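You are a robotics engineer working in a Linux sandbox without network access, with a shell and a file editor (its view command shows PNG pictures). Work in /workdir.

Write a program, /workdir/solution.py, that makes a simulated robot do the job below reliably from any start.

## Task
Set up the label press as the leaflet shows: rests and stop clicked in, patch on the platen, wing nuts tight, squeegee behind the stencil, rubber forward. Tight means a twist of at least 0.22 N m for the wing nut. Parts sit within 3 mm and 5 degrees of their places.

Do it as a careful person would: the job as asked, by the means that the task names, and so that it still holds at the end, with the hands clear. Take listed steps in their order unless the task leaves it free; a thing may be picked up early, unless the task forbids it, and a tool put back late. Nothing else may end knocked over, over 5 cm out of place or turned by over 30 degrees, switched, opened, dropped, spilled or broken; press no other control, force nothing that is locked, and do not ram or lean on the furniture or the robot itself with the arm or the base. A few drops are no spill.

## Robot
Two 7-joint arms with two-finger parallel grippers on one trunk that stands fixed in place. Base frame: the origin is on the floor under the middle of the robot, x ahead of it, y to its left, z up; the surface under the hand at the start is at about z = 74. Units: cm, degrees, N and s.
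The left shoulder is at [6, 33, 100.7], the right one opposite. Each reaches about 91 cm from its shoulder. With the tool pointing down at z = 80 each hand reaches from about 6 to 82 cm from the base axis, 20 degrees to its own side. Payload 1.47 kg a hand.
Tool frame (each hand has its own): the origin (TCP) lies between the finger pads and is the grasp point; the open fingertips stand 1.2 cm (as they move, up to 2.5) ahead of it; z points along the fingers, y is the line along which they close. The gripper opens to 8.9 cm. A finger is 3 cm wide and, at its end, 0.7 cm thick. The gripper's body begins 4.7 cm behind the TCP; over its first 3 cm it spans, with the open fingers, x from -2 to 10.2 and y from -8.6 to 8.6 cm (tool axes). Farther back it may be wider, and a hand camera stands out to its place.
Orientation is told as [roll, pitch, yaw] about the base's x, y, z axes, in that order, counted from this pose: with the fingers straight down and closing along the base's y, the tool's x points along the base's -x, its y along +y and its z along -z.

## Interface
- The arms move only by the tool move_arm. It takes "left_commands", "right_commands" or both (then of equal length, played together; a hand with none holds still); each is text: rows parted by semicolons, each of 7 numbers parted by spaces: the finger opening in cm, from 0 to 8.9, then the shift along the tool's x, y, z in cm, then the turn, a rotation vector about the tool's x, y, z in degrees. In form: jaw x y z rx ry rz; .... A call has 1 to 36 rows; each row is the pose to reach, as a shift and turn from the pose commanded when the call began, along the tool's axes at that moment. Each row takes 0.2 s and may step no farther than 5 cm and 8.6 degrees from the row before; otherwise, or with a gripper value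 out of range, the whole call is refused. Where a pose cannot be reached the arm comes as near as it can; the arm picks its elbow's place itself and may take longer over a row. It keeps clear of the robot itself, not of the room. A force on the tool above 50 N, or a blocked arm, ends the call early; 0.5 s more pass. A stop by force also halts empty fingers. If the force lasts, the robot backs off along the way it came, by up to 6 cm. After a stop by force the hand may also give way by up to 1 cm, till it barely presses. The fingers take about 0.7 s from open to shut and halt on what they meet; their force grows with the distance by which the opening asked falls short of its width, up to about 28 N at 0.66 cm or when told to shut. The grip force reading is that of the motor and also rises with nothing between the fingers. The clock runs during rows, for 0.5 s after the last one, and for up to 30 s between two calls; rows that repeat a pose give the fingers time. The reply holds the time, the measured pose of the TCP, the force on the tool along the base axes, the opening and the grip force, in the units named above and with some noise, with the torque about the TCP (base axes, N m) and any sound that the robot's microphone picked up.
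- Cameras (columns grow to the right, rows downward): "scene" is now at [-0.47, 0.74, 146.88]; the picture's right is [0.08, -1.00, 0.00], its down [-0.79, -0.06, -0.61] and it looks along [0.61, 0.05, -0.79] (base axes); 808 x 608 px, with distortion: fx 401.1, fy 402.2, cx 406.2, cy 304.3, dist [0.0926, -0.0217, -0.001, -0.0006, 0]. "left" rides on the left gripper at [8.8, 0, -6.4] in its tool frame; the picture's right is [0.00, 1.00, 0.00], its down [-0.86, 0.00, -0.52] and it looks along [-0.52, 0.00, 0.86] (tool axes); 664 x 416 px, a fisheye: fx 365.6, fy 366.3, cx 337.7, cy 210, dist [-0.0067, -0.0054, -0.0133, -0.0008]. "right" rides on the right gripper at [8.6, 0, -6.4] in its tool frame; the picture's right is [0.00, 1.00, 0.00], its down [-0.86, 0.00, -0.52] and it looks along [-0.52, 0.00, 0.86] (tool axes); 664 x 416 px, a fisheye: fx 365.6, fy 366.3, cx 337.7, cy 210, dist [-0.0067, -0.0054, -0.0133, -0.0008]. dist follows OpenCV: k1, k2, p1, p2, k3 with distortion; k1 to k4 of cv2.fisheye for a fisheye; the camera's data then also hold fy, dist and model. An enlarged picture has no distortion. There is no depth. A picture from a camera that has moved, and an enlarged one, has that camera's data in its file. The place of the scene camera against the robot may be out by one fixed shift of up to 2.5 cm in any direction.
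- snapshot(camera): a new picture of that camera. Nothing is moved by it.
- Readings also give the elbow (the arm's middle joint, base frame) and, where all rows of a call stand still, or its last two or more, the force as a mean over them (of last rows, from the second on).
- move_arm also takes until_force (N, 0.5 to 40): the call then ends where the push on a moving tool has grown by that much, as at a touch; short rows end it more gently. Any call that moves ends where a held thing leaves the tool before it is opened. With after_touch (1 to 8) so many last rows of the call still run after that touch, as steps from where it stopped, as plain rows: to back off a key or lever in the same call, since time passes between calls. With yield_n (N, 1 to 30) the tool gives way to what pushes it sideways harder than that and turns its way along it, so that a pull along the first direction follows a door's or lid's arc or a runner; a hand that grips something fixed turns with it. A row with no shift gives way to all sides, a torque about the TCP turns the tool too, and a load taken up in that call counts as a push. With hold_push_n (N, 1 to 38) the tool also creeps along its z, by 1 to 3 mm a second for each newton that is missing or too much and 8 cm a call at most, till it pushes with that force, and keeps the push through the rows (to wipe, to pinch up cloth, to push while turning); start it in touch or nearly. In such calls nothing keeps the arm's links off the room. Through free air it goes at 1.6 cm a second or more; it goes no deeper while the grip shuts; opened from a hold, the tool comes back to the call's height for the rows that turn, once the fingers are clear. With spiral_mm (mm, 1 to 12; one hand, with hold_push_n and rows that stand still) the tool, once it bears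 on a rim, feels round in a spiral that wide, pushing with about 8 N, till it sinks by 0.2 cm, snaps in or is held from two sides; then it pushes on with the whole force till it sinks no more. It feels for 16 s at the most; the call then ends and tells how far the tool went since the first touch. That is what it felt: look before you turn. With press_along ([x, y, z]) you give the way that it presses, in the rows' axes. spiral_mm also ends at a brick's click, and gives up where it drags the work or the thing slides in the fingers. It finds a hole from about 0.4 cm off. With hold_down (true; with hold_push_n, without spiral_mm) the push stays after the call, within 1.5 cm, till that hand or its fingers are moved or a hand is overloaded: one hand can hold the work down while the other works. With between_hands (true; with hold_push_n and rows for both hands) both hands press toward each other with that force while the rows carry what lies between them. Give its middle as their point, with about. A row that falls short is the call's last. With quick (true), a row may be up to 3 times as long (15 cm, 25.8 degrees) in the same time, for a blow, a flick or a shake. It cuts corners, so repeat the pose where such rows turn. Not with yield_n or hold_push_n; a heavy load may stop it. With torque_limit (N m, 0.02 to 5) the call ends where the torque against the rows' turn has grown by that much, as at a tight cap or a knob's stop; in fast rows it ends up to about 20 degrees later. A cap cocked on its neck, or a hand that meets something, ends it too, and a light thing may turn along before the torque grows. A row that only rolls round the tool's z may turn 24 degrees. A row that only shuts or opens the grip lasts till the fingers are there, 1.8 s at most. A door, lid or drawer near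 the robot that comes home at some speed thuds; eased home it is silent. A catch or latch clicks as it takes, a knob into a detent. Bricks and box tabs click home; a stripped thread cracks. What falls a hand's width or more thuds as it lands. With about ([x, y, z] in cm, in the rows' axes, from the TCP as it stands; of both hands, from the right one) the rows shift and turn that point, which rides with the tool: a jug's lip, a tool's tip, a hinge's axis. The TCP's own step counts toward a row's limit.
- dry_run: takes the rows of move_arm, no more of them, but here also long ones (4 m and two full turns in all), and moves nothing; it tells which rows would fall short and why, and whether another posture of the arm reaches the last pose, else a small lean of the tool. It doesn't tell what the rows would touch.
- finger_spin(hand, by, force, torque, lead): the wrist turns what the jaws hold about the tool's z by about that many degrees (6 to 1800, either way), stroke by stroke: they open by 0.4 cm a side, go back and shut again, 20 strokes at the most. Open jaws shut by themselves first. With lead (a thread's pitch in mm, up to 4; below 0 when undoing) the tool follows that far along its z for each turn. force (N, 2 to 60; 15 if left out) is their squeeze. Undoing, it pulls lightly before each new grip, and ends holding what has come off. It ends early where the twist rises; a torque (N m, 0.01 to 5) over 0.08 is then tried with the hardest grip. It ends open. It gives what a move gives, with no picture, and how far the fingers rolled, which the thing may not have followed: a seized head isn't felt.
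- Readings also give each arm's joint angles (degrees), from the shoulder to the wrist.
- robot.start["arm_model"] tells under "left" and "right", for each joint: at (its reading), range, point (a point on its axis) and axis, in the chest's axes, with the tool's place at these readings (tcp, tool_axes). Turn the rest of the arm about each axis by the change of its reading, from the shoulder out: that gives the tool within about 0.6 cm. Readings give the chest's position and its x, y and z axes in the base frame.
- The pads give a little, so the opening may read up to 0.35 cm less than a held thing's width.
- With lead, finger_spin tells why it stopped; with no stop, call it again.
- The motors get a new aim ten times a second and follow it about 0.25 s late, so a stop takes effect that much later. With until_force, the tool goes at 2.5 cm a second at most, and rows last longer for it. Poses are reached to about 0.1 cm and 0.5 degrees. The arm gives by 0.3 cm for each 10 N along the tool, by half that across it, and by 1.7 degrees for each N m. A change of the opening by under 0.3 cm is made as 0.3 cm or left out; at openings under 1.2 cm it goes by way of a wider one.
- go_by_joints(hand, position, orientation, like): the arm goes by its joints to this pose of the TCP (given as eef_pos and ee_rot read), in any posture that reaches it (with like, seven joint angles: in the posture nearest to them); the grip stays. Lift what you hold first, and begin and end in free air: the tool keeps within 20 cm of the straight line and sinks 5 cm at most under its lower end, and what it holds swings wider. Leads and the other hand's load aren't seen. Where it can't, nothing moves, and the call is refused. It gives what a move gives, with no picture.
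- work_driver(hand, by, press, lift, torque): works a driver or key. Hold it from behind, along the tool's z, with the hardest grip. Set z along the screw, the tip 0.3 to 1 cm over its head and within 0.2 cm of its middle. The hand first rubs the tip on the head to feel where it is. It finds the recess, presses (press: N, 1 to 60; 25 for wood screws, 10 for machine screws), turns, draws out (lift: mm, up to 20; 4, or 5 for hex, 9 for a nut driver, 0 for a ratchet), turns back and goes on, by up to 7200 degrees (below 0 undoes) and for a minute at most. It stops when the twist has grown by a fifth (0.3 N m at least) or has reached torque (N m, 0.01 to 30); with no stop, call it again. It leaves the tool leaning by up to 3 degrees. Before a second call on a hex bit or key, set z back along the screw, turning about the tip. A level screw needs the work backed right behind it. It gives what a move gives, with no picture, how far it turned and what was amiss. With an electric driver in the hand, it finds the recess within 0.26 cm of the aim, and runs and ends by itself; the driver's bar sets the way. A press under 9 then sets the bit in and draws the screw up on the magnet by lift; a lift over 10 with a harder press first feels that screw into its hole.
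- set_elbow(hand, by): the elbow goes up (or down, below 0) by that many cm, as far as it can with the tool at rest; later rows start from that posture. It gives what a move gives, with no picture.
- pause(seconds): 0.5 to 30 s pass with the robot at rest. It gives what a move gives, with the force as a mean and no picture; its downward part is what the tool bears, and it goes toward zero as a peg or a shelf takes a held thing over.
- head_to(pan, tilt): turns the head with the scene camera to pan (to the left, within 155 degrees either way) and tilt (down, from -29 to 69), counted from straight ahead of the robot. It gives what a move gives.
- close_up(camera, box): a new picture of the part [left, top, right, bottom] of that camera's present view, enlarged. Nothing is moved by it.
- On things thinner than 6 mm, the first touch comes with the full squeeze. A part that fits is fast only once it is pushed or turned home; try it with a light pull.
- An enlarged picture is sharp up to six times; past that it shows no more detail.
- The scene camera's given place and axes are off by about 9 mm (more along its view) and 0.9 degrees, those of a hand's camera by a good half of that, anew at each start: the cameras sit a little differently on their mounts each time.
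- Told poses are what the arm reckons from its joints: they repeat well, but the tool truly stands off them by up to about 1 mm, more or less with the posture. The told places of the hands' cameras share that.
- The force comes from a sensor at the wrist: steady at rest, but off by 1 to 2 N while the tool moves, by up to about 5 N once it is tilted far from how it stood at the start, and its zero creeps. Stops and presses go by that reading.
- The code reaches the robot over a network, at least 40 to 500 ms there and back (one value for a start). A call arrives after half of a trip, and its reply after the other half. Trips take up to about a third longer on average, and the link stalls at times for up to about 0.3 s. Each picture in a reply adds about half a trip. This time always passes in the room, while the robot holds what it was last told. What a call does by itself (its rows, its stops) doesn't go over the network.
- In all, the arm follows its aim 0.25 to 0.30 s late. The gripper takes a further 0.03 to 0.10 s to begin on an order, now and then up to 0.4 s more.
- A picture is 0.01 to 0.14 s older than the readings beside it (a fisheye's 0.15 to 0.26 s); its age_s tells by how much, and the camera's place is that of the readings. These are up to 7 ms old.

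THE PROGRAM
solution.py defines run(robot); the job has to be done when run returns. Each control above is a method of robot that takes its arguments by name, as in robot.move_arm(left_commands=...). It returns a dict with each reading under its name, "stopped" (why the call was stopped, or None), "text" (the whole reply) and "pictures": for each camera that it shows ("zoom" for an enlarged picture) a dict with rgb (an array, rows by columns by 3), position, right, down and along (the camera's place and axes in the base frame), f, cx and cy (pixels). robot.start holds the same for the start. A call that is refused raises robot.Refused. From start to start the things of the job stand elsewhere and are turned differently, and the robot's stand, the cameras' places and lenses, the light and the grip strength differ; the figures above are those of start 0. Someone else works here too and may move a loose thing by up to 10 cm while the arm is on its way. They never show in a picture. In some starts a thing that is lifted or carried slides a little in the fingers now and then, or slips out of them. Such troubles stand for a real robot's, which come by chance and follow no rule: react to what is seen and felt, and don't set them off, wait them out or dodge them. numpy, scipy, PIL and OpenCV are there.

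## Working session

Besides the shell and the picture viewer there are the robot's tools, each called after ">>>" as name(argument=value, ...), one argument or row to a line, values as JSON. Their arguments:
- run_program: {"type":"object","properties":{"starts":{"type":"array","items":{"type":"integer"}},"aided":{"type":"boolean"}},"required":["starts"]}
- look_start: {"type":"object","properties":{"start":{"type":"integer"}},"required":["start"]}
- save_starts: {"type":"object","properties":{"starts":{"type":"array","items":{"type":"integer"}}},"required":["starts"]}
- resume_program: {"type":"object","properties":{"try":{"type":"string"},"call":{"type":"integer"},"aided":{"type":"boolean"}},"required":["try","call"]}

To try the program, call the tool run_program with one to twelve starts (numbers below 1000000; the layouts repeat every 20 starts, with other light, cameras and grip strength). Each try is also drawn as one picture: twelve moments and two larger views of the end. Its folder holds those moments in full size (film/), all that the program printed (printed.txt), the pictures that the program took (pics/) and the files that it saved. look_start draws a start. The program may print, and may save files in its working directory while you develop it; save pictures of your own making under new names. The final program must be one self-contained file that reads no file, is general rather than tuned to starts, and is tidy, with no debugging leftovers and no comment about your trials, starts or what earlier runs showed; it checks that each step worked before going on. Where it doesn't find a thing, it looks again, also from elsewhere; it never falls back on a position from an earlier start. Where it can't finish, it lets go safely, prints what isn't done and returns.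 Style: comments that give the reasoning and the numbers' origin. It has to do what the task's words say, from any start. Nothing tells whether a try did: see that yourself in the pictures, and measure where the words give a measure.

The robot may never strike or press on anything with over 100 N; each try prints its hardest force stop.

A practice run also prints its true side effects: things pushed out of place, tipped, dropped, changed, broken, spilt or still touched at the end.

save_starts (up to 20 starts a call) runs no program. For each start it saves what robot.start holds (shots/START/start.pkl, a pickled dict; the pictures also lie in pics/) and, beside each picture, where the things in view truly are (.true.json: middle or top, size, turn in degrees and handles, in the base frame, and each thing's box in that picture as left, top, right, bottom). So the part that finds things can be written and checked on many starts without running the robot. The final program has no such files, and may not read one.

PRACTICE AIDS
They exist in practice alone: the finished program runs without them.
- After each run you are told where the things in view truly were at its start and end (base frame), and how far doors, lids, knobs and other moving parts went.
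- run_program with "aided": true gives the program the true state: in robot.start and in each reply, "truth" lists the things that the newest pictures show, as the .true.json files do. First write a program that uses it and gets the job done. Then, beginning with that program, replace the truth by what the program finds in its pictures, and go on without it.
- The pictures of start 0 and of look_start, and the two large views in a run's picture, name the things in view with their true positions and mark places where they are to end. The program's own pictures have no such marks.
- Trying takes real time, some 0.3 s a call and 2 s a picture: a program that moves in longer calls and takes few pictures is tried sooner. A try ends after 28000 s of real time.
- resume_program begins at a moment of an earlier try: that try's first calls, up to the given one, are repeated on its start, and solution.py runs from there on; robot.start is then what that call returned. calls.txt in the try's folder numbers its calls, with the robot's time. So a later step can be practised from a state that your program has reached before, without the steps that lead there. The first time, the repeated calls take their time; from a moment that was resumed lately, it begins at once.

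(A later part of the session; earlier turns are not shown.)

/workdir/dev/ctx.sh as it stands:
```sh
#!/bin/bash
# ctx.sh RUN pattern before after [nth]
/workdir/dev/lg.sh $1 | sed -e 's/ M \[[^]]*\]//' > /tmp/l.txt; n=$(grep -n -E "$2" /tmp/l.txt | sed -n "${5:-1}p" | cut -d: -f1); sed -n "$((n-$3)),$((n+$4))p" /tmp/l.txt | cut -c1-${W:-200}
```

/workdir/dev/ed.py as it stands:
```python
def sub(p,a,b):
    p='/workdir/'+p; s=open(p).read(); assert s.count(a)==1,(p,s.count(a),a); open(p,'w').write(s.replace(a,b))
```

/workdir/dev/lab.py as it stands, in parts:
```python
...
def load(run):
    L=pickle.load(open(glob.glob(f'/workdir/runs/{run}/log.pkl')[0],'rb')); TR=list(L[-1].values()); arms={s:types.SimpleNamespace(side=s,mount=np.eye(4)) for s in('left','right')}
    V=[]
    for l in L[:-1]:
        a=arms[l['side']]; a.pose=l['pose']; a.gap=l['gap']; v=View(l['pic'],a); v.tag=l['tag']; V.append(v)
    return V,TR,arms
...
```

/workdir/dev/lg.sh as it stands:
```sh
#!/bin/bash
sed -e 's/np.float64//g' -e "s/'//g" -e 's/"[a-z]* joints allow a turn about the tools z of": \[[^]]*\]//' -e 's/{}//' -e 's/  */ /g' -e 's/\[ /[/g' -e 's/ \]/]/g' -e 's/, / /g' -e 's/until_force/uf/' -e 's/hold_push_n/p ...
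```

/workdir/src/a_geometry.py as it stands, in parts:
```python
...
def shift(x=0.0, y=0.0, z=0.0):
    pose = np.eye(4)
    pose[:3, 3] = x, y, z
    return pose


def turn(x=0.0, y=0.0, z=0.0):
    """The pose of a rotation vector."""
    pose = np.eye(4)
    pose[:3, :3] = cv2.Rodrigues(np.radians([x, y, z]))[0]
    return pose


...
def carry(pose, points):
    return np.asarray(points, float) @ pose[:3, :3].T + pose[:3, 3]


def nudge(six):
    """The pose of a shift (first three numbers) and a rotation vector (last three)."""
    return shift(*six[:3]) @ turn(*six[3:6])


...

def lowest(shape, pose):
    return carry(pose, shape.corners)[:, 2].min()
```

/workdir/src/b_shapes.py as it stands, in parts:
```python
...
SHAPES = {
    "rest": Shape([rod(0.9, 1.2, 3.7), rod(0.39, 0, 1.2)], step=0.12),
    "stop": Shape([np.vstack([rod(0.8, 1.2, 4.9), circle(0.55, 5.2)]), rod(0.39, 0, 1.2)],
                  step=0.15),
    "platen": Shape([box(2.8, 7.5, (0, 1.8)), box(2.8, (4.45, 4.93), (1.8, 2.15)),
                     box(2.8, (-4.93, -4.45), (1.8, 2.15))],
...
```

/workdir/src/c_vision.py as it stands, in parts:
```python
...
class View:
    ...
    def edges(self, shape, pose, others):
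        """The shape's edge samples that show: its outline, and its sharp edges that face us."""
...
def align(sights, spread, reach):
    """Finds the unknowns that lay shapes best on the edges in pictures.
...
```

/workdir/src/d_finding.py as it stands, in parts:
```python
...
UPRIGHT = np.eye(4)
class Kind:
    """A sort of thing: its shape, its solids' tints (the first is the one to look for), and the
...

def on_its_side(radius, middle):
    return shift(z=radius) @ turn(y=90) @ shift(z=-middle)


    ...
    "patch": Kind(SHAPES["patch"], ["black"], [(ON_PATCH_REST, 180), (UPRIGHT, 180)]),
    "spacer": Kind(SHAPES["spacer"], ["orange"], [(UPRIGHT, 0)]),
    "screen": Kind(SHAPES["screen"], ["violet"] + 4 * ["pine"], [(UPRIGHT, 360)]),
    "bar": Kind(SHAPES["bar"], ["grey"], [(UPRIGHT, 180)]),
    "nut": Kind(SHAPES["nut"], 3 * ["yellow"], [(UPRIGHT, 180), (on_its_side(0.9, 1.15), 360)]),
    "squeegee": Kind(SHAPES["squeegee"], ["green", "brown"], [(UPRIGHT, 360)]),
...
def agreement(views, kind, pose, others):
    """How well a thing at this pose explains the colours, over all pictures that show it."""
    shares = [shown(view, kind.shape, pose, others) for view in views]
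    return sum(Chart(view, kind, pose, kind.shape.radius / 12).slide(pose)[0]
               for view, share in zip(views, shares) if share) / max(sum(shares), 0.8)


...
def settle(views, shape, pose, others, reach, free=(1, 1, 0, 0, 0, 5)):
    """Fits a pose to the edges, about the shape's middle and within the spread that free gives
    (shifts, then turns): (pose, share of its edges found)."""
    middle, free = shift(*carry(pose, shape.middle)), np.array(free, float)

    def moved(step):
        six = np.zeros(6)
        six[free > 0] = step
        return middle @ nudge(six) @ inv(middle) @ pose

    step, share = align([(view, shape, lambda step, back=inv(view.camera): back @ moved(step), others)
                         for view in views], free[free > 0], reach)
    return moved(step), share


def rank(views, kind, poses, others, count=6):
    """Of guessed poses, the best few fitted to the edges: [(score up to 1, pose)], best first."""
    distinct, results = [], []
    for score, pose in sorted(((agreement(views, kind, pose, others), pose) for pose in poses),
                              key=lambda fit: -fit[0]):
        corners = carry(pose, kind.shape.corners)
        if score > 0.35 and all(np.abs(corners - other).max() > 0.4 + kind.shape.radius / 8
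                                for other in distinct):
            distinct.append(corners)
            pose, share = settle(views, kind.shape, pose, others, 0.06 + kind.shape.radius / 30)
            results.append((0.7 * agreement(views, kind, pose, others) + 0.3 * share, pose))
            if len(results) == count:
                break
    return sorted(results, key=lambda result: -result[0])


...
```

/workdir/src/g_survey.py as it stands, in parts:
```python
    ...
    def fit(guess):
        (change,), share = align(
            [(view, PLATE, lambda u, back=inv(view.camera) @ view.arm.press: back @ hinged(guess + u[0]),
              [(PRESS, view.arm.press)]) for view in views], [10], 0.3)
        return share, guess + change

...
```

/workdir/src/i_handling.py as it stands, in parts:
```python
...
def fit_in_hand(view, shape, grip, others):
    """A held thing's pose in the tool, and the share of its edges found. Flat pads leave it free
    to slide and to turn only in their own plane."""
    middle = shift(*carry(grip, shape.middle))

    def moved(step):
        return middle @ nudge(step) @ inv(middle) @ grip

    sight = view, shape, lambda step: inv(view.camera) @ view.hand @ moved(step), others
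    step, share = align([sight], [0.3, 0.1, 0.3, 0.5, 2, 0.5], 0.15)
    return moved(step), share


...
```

```bash
cd /workdir; grep -n -E "TROUBLE|PICK|CHECK" runs/017_start210/log.txt | cut -c1-220; ls runs/017_start210; for s in 201 203 205 212 213 214 217; do echo == $s; cat runs/017_start$s/printed.txt | cut -c1-200; done
```

```text
102:PICK rest left cost 0 width 1.8 [ -4.99 -24.19   2.66]
135:CHECK rest 1 share 0.76 miss [-0.04 -0.03 -0.  ] fit vs truth [-0.05 -0.08  0.03] tilt 0 goal vs truth [-0.01 -0.05  0.03] tilt 0
157:PICK rest right cost 0 width 1.8 [ -2.   -28.19   2.66]
182:CHECK rest 1 share 0.78 miss [ 0.01  0.04 -0.  ] fit vs truth [-0.02  0.12  0.01] tilt 0 goal vs truth [-0.01  0.08  0.01] tilt 0
199:PICK stop right cost 0 width 1.6 [  1.01 -32.17   3.41]
227:CHECK stop 1 share 0.79 miss [-0.03  0.03  0.  ] fit vs truth [-0.04  0.03  0.06] tilt 0 goal vs truth [-0.01  0.    0.06] tilt 0
251:PICK platen left cost 0 width 5.6 [-19.38  24.35   1.08]
279:CHECK platen 1 share 0.77 miss [ 0.11 -0.04 -0.06] fit vs truth [-0.04 -0.09  0.05] tilt 0 goal vs truth [-0.15 -0.04  0.05] tilt 0
292:PICK patch right cost 0 width 5.2 [-18.41 -40.85   1.86]
318:CHECK patch 1 share 0.76 miss [ 0.05  0.08 -0.21] fit vs truth [-0.05  0.07  0.11] tilt 0 goal vs truth [-0.1  -0.01  0.11] tilt 0
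328:PICK spacer left cost 0 width 2.4 [  4.49 -17.68   0.41]
363:CHECK spacer 1 share 0.79 miss [ 0.08 -0.02  0.  ] fit vs truth [-0.02 -0.    0.08] tilt 0 goal vs truth [-0.1   0.02  0.08] tilt 0
373:PICK spacer left cost 0 width 2.4 [-30.25 -13.17   0.41]
405:CHECK spacer 1 share 0.80 miss [-0.02 -0.1  -0.  ] fit vs truth [ 0.01 -0.07  0.08] tilt 0 goal vs truth [-0.02  0.03  0.08] tilt 0
414:PICK screen left cost 0 width 3.2 [ 0.65 32.27  0.91]
441:CHECK screen 1 share 0.77 miss [ 0.09 -0.03 -0.25] fit vs truth [-0.01  0.03  0.08] tilt 0 goal vs truth [-0.1   0.06  0.08] tilt 0
452:PICK bar left cost 0 width 2.4 [-27.81  16.34   0.51]
483:CHECK bar 1 share 0.88 miss [ 0.06 -0.07  0.11] fit vs truth [-0.06 -0.11  0.08] tilt 0 goal vs truth [-0.12 -0.03  0.08] tilt 0
495:PICK nut right cost 0 width 2.3 [ -5.16 -17.21   0.91]
530:PICK nut left cost 0 width 4.16 [-12.69 -30.29   0.91]
545:TROUBLE the fingers shut to 3.87 cm where the nut was 
561:PICK nut left cost 0 width 4.16 [-14.58 -20.9    0.91]
602:PICK nut left cost 0 width 4.16 [-15.04 -19.96   1.16]
714:PICK nut right cost 0 width 4.16 [-12.9  -30.51   0.91]
725:TROUBLE the fingers shut to 3.2 cm where the nut was 
738:PICK nut right cost 0 width 4.16 [-13.07 -30.7    0.91]
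748:TROUBLE the fingers shut to 3.41 cm where the nut was 
760:PICK nut right cost 0 width 4.16 [-13.22 -30.79   0.91]
771:TROUBLE the fingers shut to 3.24 cm where the nut was 
784:PICK nut right cost 0 width 4.16 [-13.33 -31.     0.91]
796:TROUBLE the fingers shut to 3.28 cm where the nut was 
808:PICK nut right cost 0 width 4.16 [-13.49 -31.08   0.91]
819:TROUBLE the fingers shut to 3.41 cm where the nut was 
calls.txt
film
film.png
log.txt
pics
printed.txt
solution.py
start.pkl
views.pkl
== 201
put the platen on its pins: the platen is not where it was
The press is set up.
== 203
The press is set up.
== 205
lay the patch on the platen: the patch doesn't show at its place
The press is set up.
== 212
click in the stop: the right hand did not get to [ 45. -16.  83.]: stopped in row 1 (right hand): the held thing left the tool; the commanded pose is now the measured one
The press is set up.
== 213
The press is set up.
== 214
The press is set up.
== 217
The press is set up.
```

```bash
cd /workdir; pip list 2>/dev/null | head -40 | tr '\n' ';' | tr -s ' '; echo; for s in 201 203 205 212; do echo == $s; W=170 dev/ctx.sh 017_start$s "CHECK squeegee" 11 0; done
```

```text
== 201
 #762 picture l
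 watch squeegee fits [0.75 0.75 0.67 0.59 0.6] first (-0.1 -0.04 0.01) vs truth [-0.01 -0.06 0.11] tilt 0
 press [0.04 -0.1 0. 0. 0. -0.19] abs [64.63 14.96 74.09]
 #763 1586s l 2 jaw [3.400] [-9.12 0.1 10.79] [0.3 -0.2 89.9] F [0.7 -0.1 -0.6] gap 4.2
 #764 1591s l 20 jaw [3.400] {uf: 4} [-9.08 0.14 7.82] [0.3 -0.2 89.9] F [0.5 0.1 -0.5] gap 4.2
 #765 1592s l 5 jaw [3.400] {uf: 4} [-9.02 0.13 7.61] [0.3 -0.2 89.9] F [0.1 0.2 0] gap 4.2 STOP row 5 touch
 lower left 0.07
 #766 1594s l 2 jaw [4.900] [-9.13 0.12 7.53] [0.5 -0.2 89.9] F [-1.9 0.3 -1.3] gap 4.88
 #767 1596s l 7 jaw [4.900] [-9.1 0.15 13.6] [0.3 -0.2 89.9] F [0.6 0.2 -0.4] gap 4.92
 #768 1598s l 2 jaw [8.900] [-9.1 0.14 13.59] [0.3 -0.2 89.9] F [0.8 0.3 -0.4] gap 8.88
 #770 picture l
CHECK squeegee 1 share 0.76 miss [-0.1 0.05 0.1] fit vs truth [0.03 -0.07 0.04] tilt 0 goal vs truth [0.13 -0.12 0.04] tilt 0
== 203
 #732 picture r
 watch squeegee fits [0.78 0.78 0.78 0.78 0.75] first (0.05 0.02 0.01) vs truth [-0. 0.08 -0.01] tilt 1
 press [0. -0.03 0. 0. 0. -0.17] abs [59.52 4.88 74.03]
 #733 1242s r 2 jaw [3.400] [-9.25 -0.04 10.73] [0.2 0.1 89.6] F [-0.2 -0.2 -0.9] gap 4.22
 #734 1248s r 20 jaw [3.400] {uf: 4} [-9.2 -0.01 7.82] [0.1 0 89.6] F [-0.4 -0.2 -0.3] gap 4.22
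 #735 1249s r 5 jaw [3.400] {uf: 4} [-9.18 0.02 7.62] [0.1 0 89.6] F [-0.3 -0.4 0.9] gap 4.22 STOP row 5 touch
 lower left 0.11
 #736 1251s r 2 jaw [4.900] [-9.26 -0.03 7.56] [0.3 0 89.7] F [-2.6 0.8 -0.5] gap 4.86
 #737 1253s r 7 jaw [4.900] [-9.24 -0.04 13.58] [0.1 0 89.6] F [-0.2 -0.3 -0.2] gap 4.86
 #738 1254s r 2 jaw [8.900] [-9.26 -0.05 13.58] [0.1 0 89.6] F [-0.2 -0.3 -0.1] gap 8.89
 #740 picture r
CHECK squeegee 1 share 0.76 miss [-0.09 -0.18 -0.36] fit vs truth [-0.06 -0.07 -0.02] tilt 0 goal vs truth [0.02 0.11 -0.02] tilt 0
== 205
 #758 picture r
 watch squeegee fits [0.79 0.79 0.75 0.66 0.58] first (0 0 0.05) vs truth [-0.03 -0.07 0.04] tilt 0
 press [0.03 0.1 0. 0. 0. 0.14] abs [54.66 4.97 74.01]
 #759 1240s r 2 jaw [3.400] [-9.16 0.07 10.76] [0.1 -0.1 -90.1] F [0.6 -0.2 -0.7] gap 4.2
 #760 1244s r 20 jaw [3.400] {uf: 4} [-9.14 0.03 7.72] [0.1 -0.1 -90.1] F [0.7 -0.1 -0.4] gap 4.2
 #761 1245s r 4 jaw [3.400] {uf: 4} [-9.08 0.11 7.7] [0.1 -0.1 -90.1] F [0.2 -0.3 0.3] gap 4.2 STOP row 3 touch
 lower left 0.14
 #762 1247s r 2 jaw [5.800] [-9.35 0.09 7.56] [-0.1 -0.2 -90.0] F [-2.5 -0.8 -0.1] gap 5.76
 #763 1249s r 7 jaw [5.800] [-9.14 0.07 13.74] [0.2 0 -90.1] F [0.4 -0.4 -0.3] gap 5.8
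 #764 1250s r 2 jaw [8.900] [-9.14 0.07 13.74] [0.2 0 -90.1] F [0.3 -0.4 -0.1] gap 8.88
 #766 picture r
CHECK squeegee 1 share 0.78 miss [0.14 0.12 -0.32] fit vs truth [0.1 -0.02 -0.04] tilt 0 goal vs truth [-0.04 -0.14 -0.04] tilt 0
== 212
 watch squeegee fits [0.76 0.76 0.67 0.53 0.53] first (-0.12 -0.03 0.05) vs truth [0. -0.19 0.09] tilt 0
 press [0.02 -0.06 0. 0. 0. -0.28] abs [54.66 -5.16 74.06]
 #780 1438s r 2 jaw [3.400] [-9.25 0.01 10.66] [-0.1 0.1 89.4] F [0.3 0.5 0.3] gap 4.2
 #781 1439s r 1 jaw [3.400] [-9.22 -0. 10.78] [-0.1 0.1 89.5] F [0.1 0.3 0.3] gap 4.2
 #782 1444s r 20 jaw [3.400] {uf: 4} [-9.18 0.04 7.82] [-0.1 0.1 89.5] F [0.2 0.1 0.5] gap 4.2
 #783 1446s r 5 jaw [3.400] {uf: 4} [-9.15 0.03 7.68] [-0.1 0.1 89.4] F [0.1 0 1.0] gap 4.2 STOP row 3 touch
 lower left 0.12
 #784 1447s r 2 jaw [4.900] [-9.16 -0.04 7.65] [-0.1 0.1 89.5] F [0.1 0.3 0.9] gap 4.93
 #785 1449s r 6 jaw [4.900] [-9.2 -0.01 13.73] [-0.2 0.1 89.5] F [0.1 0.4 0.6] gap 4.93
 #786 1450s r 2 jaw [8.900] [-9.18 -0.02 13.72] [-0.1 0.1 89.5] F [0.2 0.3 0.7] gap 8.89
 #788 picture r
CHECK squeegee 1 share 0.77 miss [0.06 0.09 -0.2] fit vs truth [0.02 -0.11 0.01] tilt 0 goal vs truth [-0.04 -0.21 0.01] tilt 0
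```

```bash
cd /workdir; for r in runs/016_* runs/017_*; do awk -v r=$r '/^PICK/{n=$2} n=="patch" && /lower left/{s=s" "$3} /^CHECK patch/{print r, s, $0; s=""}' $r/log.txt | tr -s ' ' | cut -c6-170; done; python - <<'E'
import json,glob
d=json.load(open(glob.glob('/workdir/shots/0/pics/*scene.true.json')[0]))
d=d if isinstance(d,list) else d.get('things',d)
for e in d: print({k:v for k,v in e.items() if k!='box'})
E
```

```text
017_start200 0.02 CHECK patch 1 share 0.74 miss [ 0.09 -0.07 -0.5 ] fit vs truth [-0.06 0.1 0.08] tilt 0 goal vs truth [0.03 0.04 0.08] tilt 0
017_start201 0.13 CHECK patch 1 share 0.83 miss [-0.03 -0.01 -0.09] fit vs truth [-0.08 -0.07 0.1 ] tilt 0 goal vs truth [-0.06 -0.06 0.1 ] tilt 0
017_start203 0.33 CHECK patch 1 share 0.73 miss [-0.02 0.42 -0.13] fit vs truth [-0.02 -0.38 -0.12] tilt 2 goal vs truth [-0.03 0.04 -0.12] tilt 2
017_start203 CHECK patch 3 share 0.83 miss [-0.02 0.17 -0.08] fit vs truth [-0.01 -0.14 -0.12] tilt 2 goal vs truth [-0.03 0.04 -0.12] tilt 2
017_start205 0.43 0.02 CHECK patch 1 share 0.74 miss [-0.43 -0.09 -0.8 ] fit vs truth [0.11 0.06 0.06] tilt 0 goal vs truth [-0.32 -0.04 0.06] tilt 0
017_start205 CHECK patch 3 share 0.75 miss [-0.37 0.08 -0.61] fit vs truth [ 0.05 -0.11 0.06] tilt 0 goal vs truth [-0.32 -0.04 0.06] tilt 0
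017_start205 -0.04 CHECK patch 1 share 0.87 miss [0.1 0.13 0.11] fit vs truth [-0.1 -0.11 0.14] tilt 0 goal vs truth [-0. 0.03 0.14] tilt 0
017_start207 0.05 CHECK patch 1 share 0.84 miss [ 0.06 -0.19 0.12] fit vs truth [-0.05 0.11 0.12] tilt 0 goal vs truth [ 0.01 -0.08 0.12] tilt 0
017_start210 0.04 CHECK patch 1 share 0.76 miss [ 0.05 0.08 -0.21] fit vs truth [-0.05 0.07 0.11] tilt 0 goal vs truth [-0.1 -0.01 0.11] tilt 0
017_start212 0.01 CHECK patch 1 share 0.82 miss [-0.08 -0.14 0.11] fit vs truth [0.16 0.13 0.11] tilt 0 goal vs truth [ 0.09 -0. 0.11] tilt 0
017_start213 0.09 CHECK patch 1 share 0.84 miss [-0.15 -0.07 0.01] fit vs truth [0.18 0.28 0.18] tilt 0 goal vs truth [0.02 0.2 0.18] tilt 0
017_start214 0.08 CHECK patch 1 share 0.79 miss [-0.01 0.11 -0.23] fit vs truth [-0.07 0.03 0.12] tilt 0 goal vs truth [-0.06 -0.08 0.12] tilt 0
017_start217 0.03 CHECK patch 1 share 0.85 miss [-0.13 -0.17 0.07] fit vs truth [0.02 0.16 0.11] tilt 0 goal vs truth [-0.11 -0.01 0.11] tilt 0
{'name': 'white platen', 'centre': [53.9, 43.0, 75.1], 'size': [15.0, 5.6, 2.2], 'yaw': -72.0, 'tilt': 0, 'foot_top_z': [74.0, 76.1]}
{'name': 'black patch', 'centre': [52.9, -27.0, 75.8], 'size': [8.5, 5.2, 0.5], 'yaw': -96.0, 'tilt': 0, 'foot_top_z': [75.6, 76.1]}
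{'name': 'orange spacer', 'centre': [56.9, -35.4, 74.4], 'size': [2.4, 2.4, 0.8], 'yaw': -55.0, 'tilt': 0, 'foot_top_z': [74.0, 74.8]}
{'name': 'orange spacer', 'centre': [61.9, -26.4, 74.4], 'size': [2.4, 2.4, 0.8], 'yaw': 126.0, 'tilt': 0, 'foot_top_z': [74.0, 74.8]}
{'name': 'violet label screen', 'centre': [74.9, 44.9, 74.9], 'size': [20.0, 18.8, 1.8], 'yaw': 59.0, 'tilt': 0, 'foot_top_z': [74.0, 75.8]}
{'name': 'clamp bar', 'centre': [43.1, 30.1, 74.5], 'size': [16.0, 2.4, 1.0], 'yaw': 66.0, 'tilt': 0, 'foot_top_z': [74.0, 75.0]}
{'name': 'label squeegee', 'centre': [43.2, -19.9, 74.8], 'size': [10.0, 4.2, 1.6], 'yaw': 70.0, 'tilt': 0, 'foot_top_z': [74.0, 75.6]}
{'name': 'red screen rest', 'centre': [71.1, -16.7, 76.6], 'size': [1.8, 1.8, 3.7], 'yaw': -107.0, 'tilt': 0, 'foot_top_z': [74.8, 78.5]}
{'name': 'red screen rest', 'centre': [69.6, -21.5, 76.6], 'size': [1.8, 1.8, 3.7], 'yaw': -107.0, 'tilt': 0, 'foot_top_z': [74.8, 78.5]}
{'name': 'yellow side stop', 'centre': [68.2, -26.3, 77.4], 'size': [1.6, 1.6, 5.2], 'yaw': -107.0, 'tilt': 0, 'foot_top_z': [74.8, 80.0]}
{'name': 'wing nut', 'centre': [58.5, -8.3, 75.1], 'size': [4.2, 1.8, 2.3], 'yaw': -117.0, 'tilt': 0, 'foot_top_z': [74.0, 76.3]}
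{'name': 'wing nut', 'centre': [52.3, -9.1, 75.1], 'size': [4.2, 1.8, 2.3], 'yaw': -124.0, 'tilt': 0, 'foot_top_z': [74.0, 76.3]}
{'name': 'blue hinge plate', 'centre': [69.1, 10.0, 79.3], 'handles': [[67.9, 10.0, 82.0]], 'moves': 'turns', 'axis': [0.0, 1.0, 0.0], 'pivot': [69.6, 10.0, 77.3], 'now': 70.0, 'shut_open': [0.0, 70.0]}
{'name': 'patch rest', 'centre': [52.9, -27.0, 74.8], 'size': [6.0, 7.0, 1.6], 'yaw': -96.0, 'tilt': 0, 'foot_top_z': [74.0, 75.6]}
{'name': 'stop holder', 'centre': [69.6, -21.5, 75.0], 'size': [15.0, 4.0, 2.0], 'yaw': -107.0, 'tilt': 0, 'foot_top_z': [74.0, 76.0]}
```

```bash
cd /workdir; cp -r src dev/src_017; python - <<'E'
import sys; sys.path.insert(0,'dev')
from ed import sub
# ---- finding
sub('src/d_finding.py','''def on_its_side(radius, middle):
    return shift(z=radius) @ turn(y=90) @ shift(z=-middle)
''','''def on_its_side(radius, middle, roll=0):
    return shift(z=radius) @ turn(y=90) @ turn(z=roll) @ shift(z=-middle)
''')
sub('src/d_finding.py','''    "spacer": Kind(SHAPES["spacer"], ["orange"], [(UPRIGHT, 0)]),''','''    "spacer": Kind(SHAPES["spacer"], ["orange"], [(UPRIGHT, 0), (on_its_side(1.2, 0.4), 180)]),''')
sub('src/d_finding.py','''    "nut": Kind(SHAPES["nut"], 3 * ["yellow"], [(UPRIGHT, 180), (on_its_side(0.9, 1.15), 360)]),''','''    "nut": Kind(SHAPES["nut"], 3 * ["yellow"],  # on its side, it can roll till a wing touches
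                [(UPRIGHT, 180)] + [(on_its_side(0.9, 1.15, roll), 360) for roll in (-19, 19, 0)]),''')
sub('src/d_finding.py','''    middle, free = shift(*carry(pose, shape.middle)), np.array(free, float)

    def moved(step):
        six = np.zeros(6)
        six[free > 0] = step
        return middle @ nudge(six) @ inv(middle) @ pose
''','''    free = np.array(free, float)

    def moved(step):
        return about_middle(shape, pose, step @ np.eye(6)[free > 0])
''')
sub('src/d_finding.py','''def rank(views, kind, poses, others, count=6):
    """Of guessed poses, the best few fitted to the edges: [(score up to 1, pose)], best first."""
''','''def fit_level(views, kind, pose, others):
    return settle(views, kind.shape, pose, others, 0.06 + kind.shape.radius / 30)


def fit_aslant(views, kind, pose, others):
    """Fits a thing that may lean on others: in shrinking steps by its colours, then by its edges."""
    shape, best = kind.shape, agreement(views, kind, pose, others)
    for angle in (12, 6, 3):
        steps = np.diag([shape.radius * np.radians(angle)] * 3 + [angle] * 3)
        for _ in range(8):
            poses = [about_middle(shape, pose, step) for step in (*steps, *-steps)]
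            scores = [agreement(views, kind, pose, others) for pose in poses]
            if max(scores) <= best:
                break
            best, pose = max(scores), poses[np.argmax(scores)]
    return settle(views, shape, pose, others, 0.1 + shape.radius / 20, (1, 1, 1, 10, 10, 10))


def rank(views, kind, poses, others, count, fit=fit_level):
    """Of guessed poses, the best few fitted to the edges: [(score up to 1, pose)], best first."""
''')
sub('src/d_finding.py','''            pose, share = settle(views, kind.shape, pose, others, 0.06 + kind.shape.radius / 30)
            results''','''            pose, share = fit(views, kind, pose, others)
            results''')
sub('src/a_geometry.py','''def lowest(shape, pose):''','''def about_middle(shape, pose, six):
    """The pose after a shift and a turn about the shape's middle, in the axes it is given in."""
    middle = shift(*carry(pose, shape.middle))
    return middle @ nudge(six) @ inv(middle) @ pose


def lowest(shape, pose):''')
sub('src/i_handling.py','''    middle = shift(*carry(grip, shape.middle))

    def moved(step):
        return middle @ nudge(step) @ inv(middle) @ grip

    sight = view, shape, lambda step: inv(view.camera) @ view.hand @ moved(step), others
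    step, share = align([sight], [0.3, 0.1, 0.3, 0.5, 2, 0.5], 0.15)
    return moved(step), share
''','''    hand = inv(view.camera) @ view.hand
    sight = view, shape, lambda step: hand @ about_middle(shape, grip, step), others
    step, share = align([sight], [0.3, 0.1, 0.3, 0.5, 2, 0.5], 0.15)
    return about_middle(shape, grip, step), share
''')
E
cat dev/prep.py dev/t4.py | head -70
```

```text
from t1 import *
from maps import truth
KIND={'white platen':'platen','black patch':'patch','orange spacer':'spacer','violet label screen':'screen','clamp bar':'bar','label squeegee':'squeegee','red screen rest':'rest','yellow side stop':'stop','wing nut':'nut','stop holder':'holder','patch rest':'patch rest'}
def true_pose(e):
    k=KIND[e['name']]; c=e['centre']
    if e['tilt']>45:
        if k=='nut': return shift(*c)@turn(z=e['yaw'])@turn(x=90)@turn(z=90)@shift(z=-1.15)
        return shift(*c)@turn(z=e['yaw'])@turn(y=90)@shift(z=-1.85)
    return shift(*c[:2],e['foot_top_z'][0])@turn(z=e['yaw']+(90 if k=='screen' else -90))
def ready(run):
    V,TR,arms=load(run); f=f'/tmp/cal_{run}.pkl'
    try: C=pickle.load(open(f,'rb'))
    except Exception:
        piv=[e for e in TR if 'pivot' in e][0]['pivot']; C={}
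        for s,a in arms.items(): P,q=calib(V,a,shift(piv[0],piv[1],74)); C[s]=(a.mount,P)
        pickle.dump(C,open(f,'wb'))
    for s,a in arms.items(): a.mount,a.press=C[s]
    T={(e['name'],round(e['centre'][0]),round(e['centre'][1])):e for e in truth(int(run.split('start')[1]))+TR}
    things=[(KIND[e['name']],true_pose(e)) for e in T.values() if e['name'] in KIND]
    leaf=[shift(*e['centre'][:2],74)@turn(z=e['yaw']+90)@shift(x=-9.65) for e in T.values() if 'leaf' in e['name']]
    return V,things,arms,(leaf[0] if leaf else None)
def mask(v,solid,T,er=1):
    m=np.zeros(v.rgb.shape[:2],np.uint8); cv2.fillConvexPoly(m,cv2.convexHull(np.int32(v.pixels(carry(T,solid))*8)),1,8,3)
    return cv2.erode(m,np.ones((2*er+1,2*er+1),np.uint8))>0
if __name__=='__main__':
    D={}
    for run in ['009_start17']+RUNS:
        V,things,arms,leaf=ready(run)
        for s,a in arms.items():
            ref=[]
            for v in V:
                if v.arm is not a or v.tag=='press': continue
                hm=np.zeros(v.rgb.shape[:2],bool)
                for so in hand_solids(8.9)[:7]: hm|=cv2.dilate(np.uint8(mask(v,so,v.hand,0)),np.ones((9,9)))>0
                tm=mask(v,box((30,62),45,(74,74.01)),np.eye(4))&~hm&~mask(v,PRESS.solids[0],a.press) if v.tag=='survey' else None
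                if tm is not None:
                    t=np.median(v.tones[tm],0); ref.append(t)
                    D.setdefault('table',[]).append((run,s,v.tag,v.tones[tm][::200]-t))
                    bm=mask(v,box((-23,-6),12,(1.8,1.81)),a.press)&~hm
                    if bm.sum()>500: D.setdefault('board',[]).append((run,s,v.tag,v.tones[bm][::50]-t))
                    if leaf is not None:
                        bm=mask(v,LEAFLET.solids[0],leaf,3)&~hm
                        if bm.sum()>500: D.setdefault('leaf',[]).append((run,s,v.tag,v.tones[bm][::200]-t))
                t=np.mean(ref,0)
                for k,T in things:
                    c=carry(T,SHAPES[k].middle)[None]
                    if not v.clear(c,[],1.5)[0] or norm(c-v.camera[:3,3])>55 or k=='patch rest': continue
                    for nm,i in {'squeegee':[('rubber',0),('handle',1)],'screen':[('mesh',0),('frame',1)],'platen':[('platen',0),('rib',1)],'nut':[('nut',0),('nut',1)]}.get(k,[(k,0)]):
                        m=mask(v,SHAPES[k].solids[i],T)&~hm
                        if nm=='rubber': m&=~mask(v,SHAPES[k].solids[1],T,0)
                        if nm=='mesh':
                            for so in SHAPES[k].solids[1:]: m&=~mask(v,so,T,0)
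                        if m.sum()>10: x=v.tones[m]-t; D.setdefault(nm,[]).append((run,s,v.tag,x[::max(1,len(x)//60)]))
            print(run,s,np.mean(ref,0),np.std(ref,0))
    pickle.dump(D,open('/tmp/colours.pkl','wb'))
    for k,l in D.items():
        med=np.array([np.median(x[3],0) for x in l]); print(k.ljust(8),len(l),'min',med.min(0),'p10',np.percentile(med,10,0),'med',np.median(med,0),'p90',np.percentile(med,90,0),'max',med.max(0))
from prep import *
def tones(V,a):
    g=np.stack(np.meshgrid(np.arange(30,60,1.),np.arange(-45,45,1.),[74.]),-1).reshape(-1,3); out=[]
    for v in V:
        if v.arm is a and v.tag=='survey': out.append(sample(v.tones,v.pixels(g[v.clear(g,[])])[None])[0])
    a.table_tones=np.median(np.vstack(out),0)
def err(k,T,things):
    c=carry(T,SHAPES[k].middle); o=[(norm(carry(U,SHAPES[k].middle)-c),U) for kk,U in things if kk==k]; d,U=min(o,key=lambda x:x[0])
    a=norm(turn_of(inv(U)@T)); a2=norm(turn_of(inv(U)@T@turn(z=180)))
    if k in('rest','stop','spacer'): a=np.degrees(np.arccos(np.clip(U[:3,2]@T[:3,2],-1,1)))
    elif k not in('screen','squeegee'): a=min(a,a2)
    return d,a
if __name__=='__main__':
```

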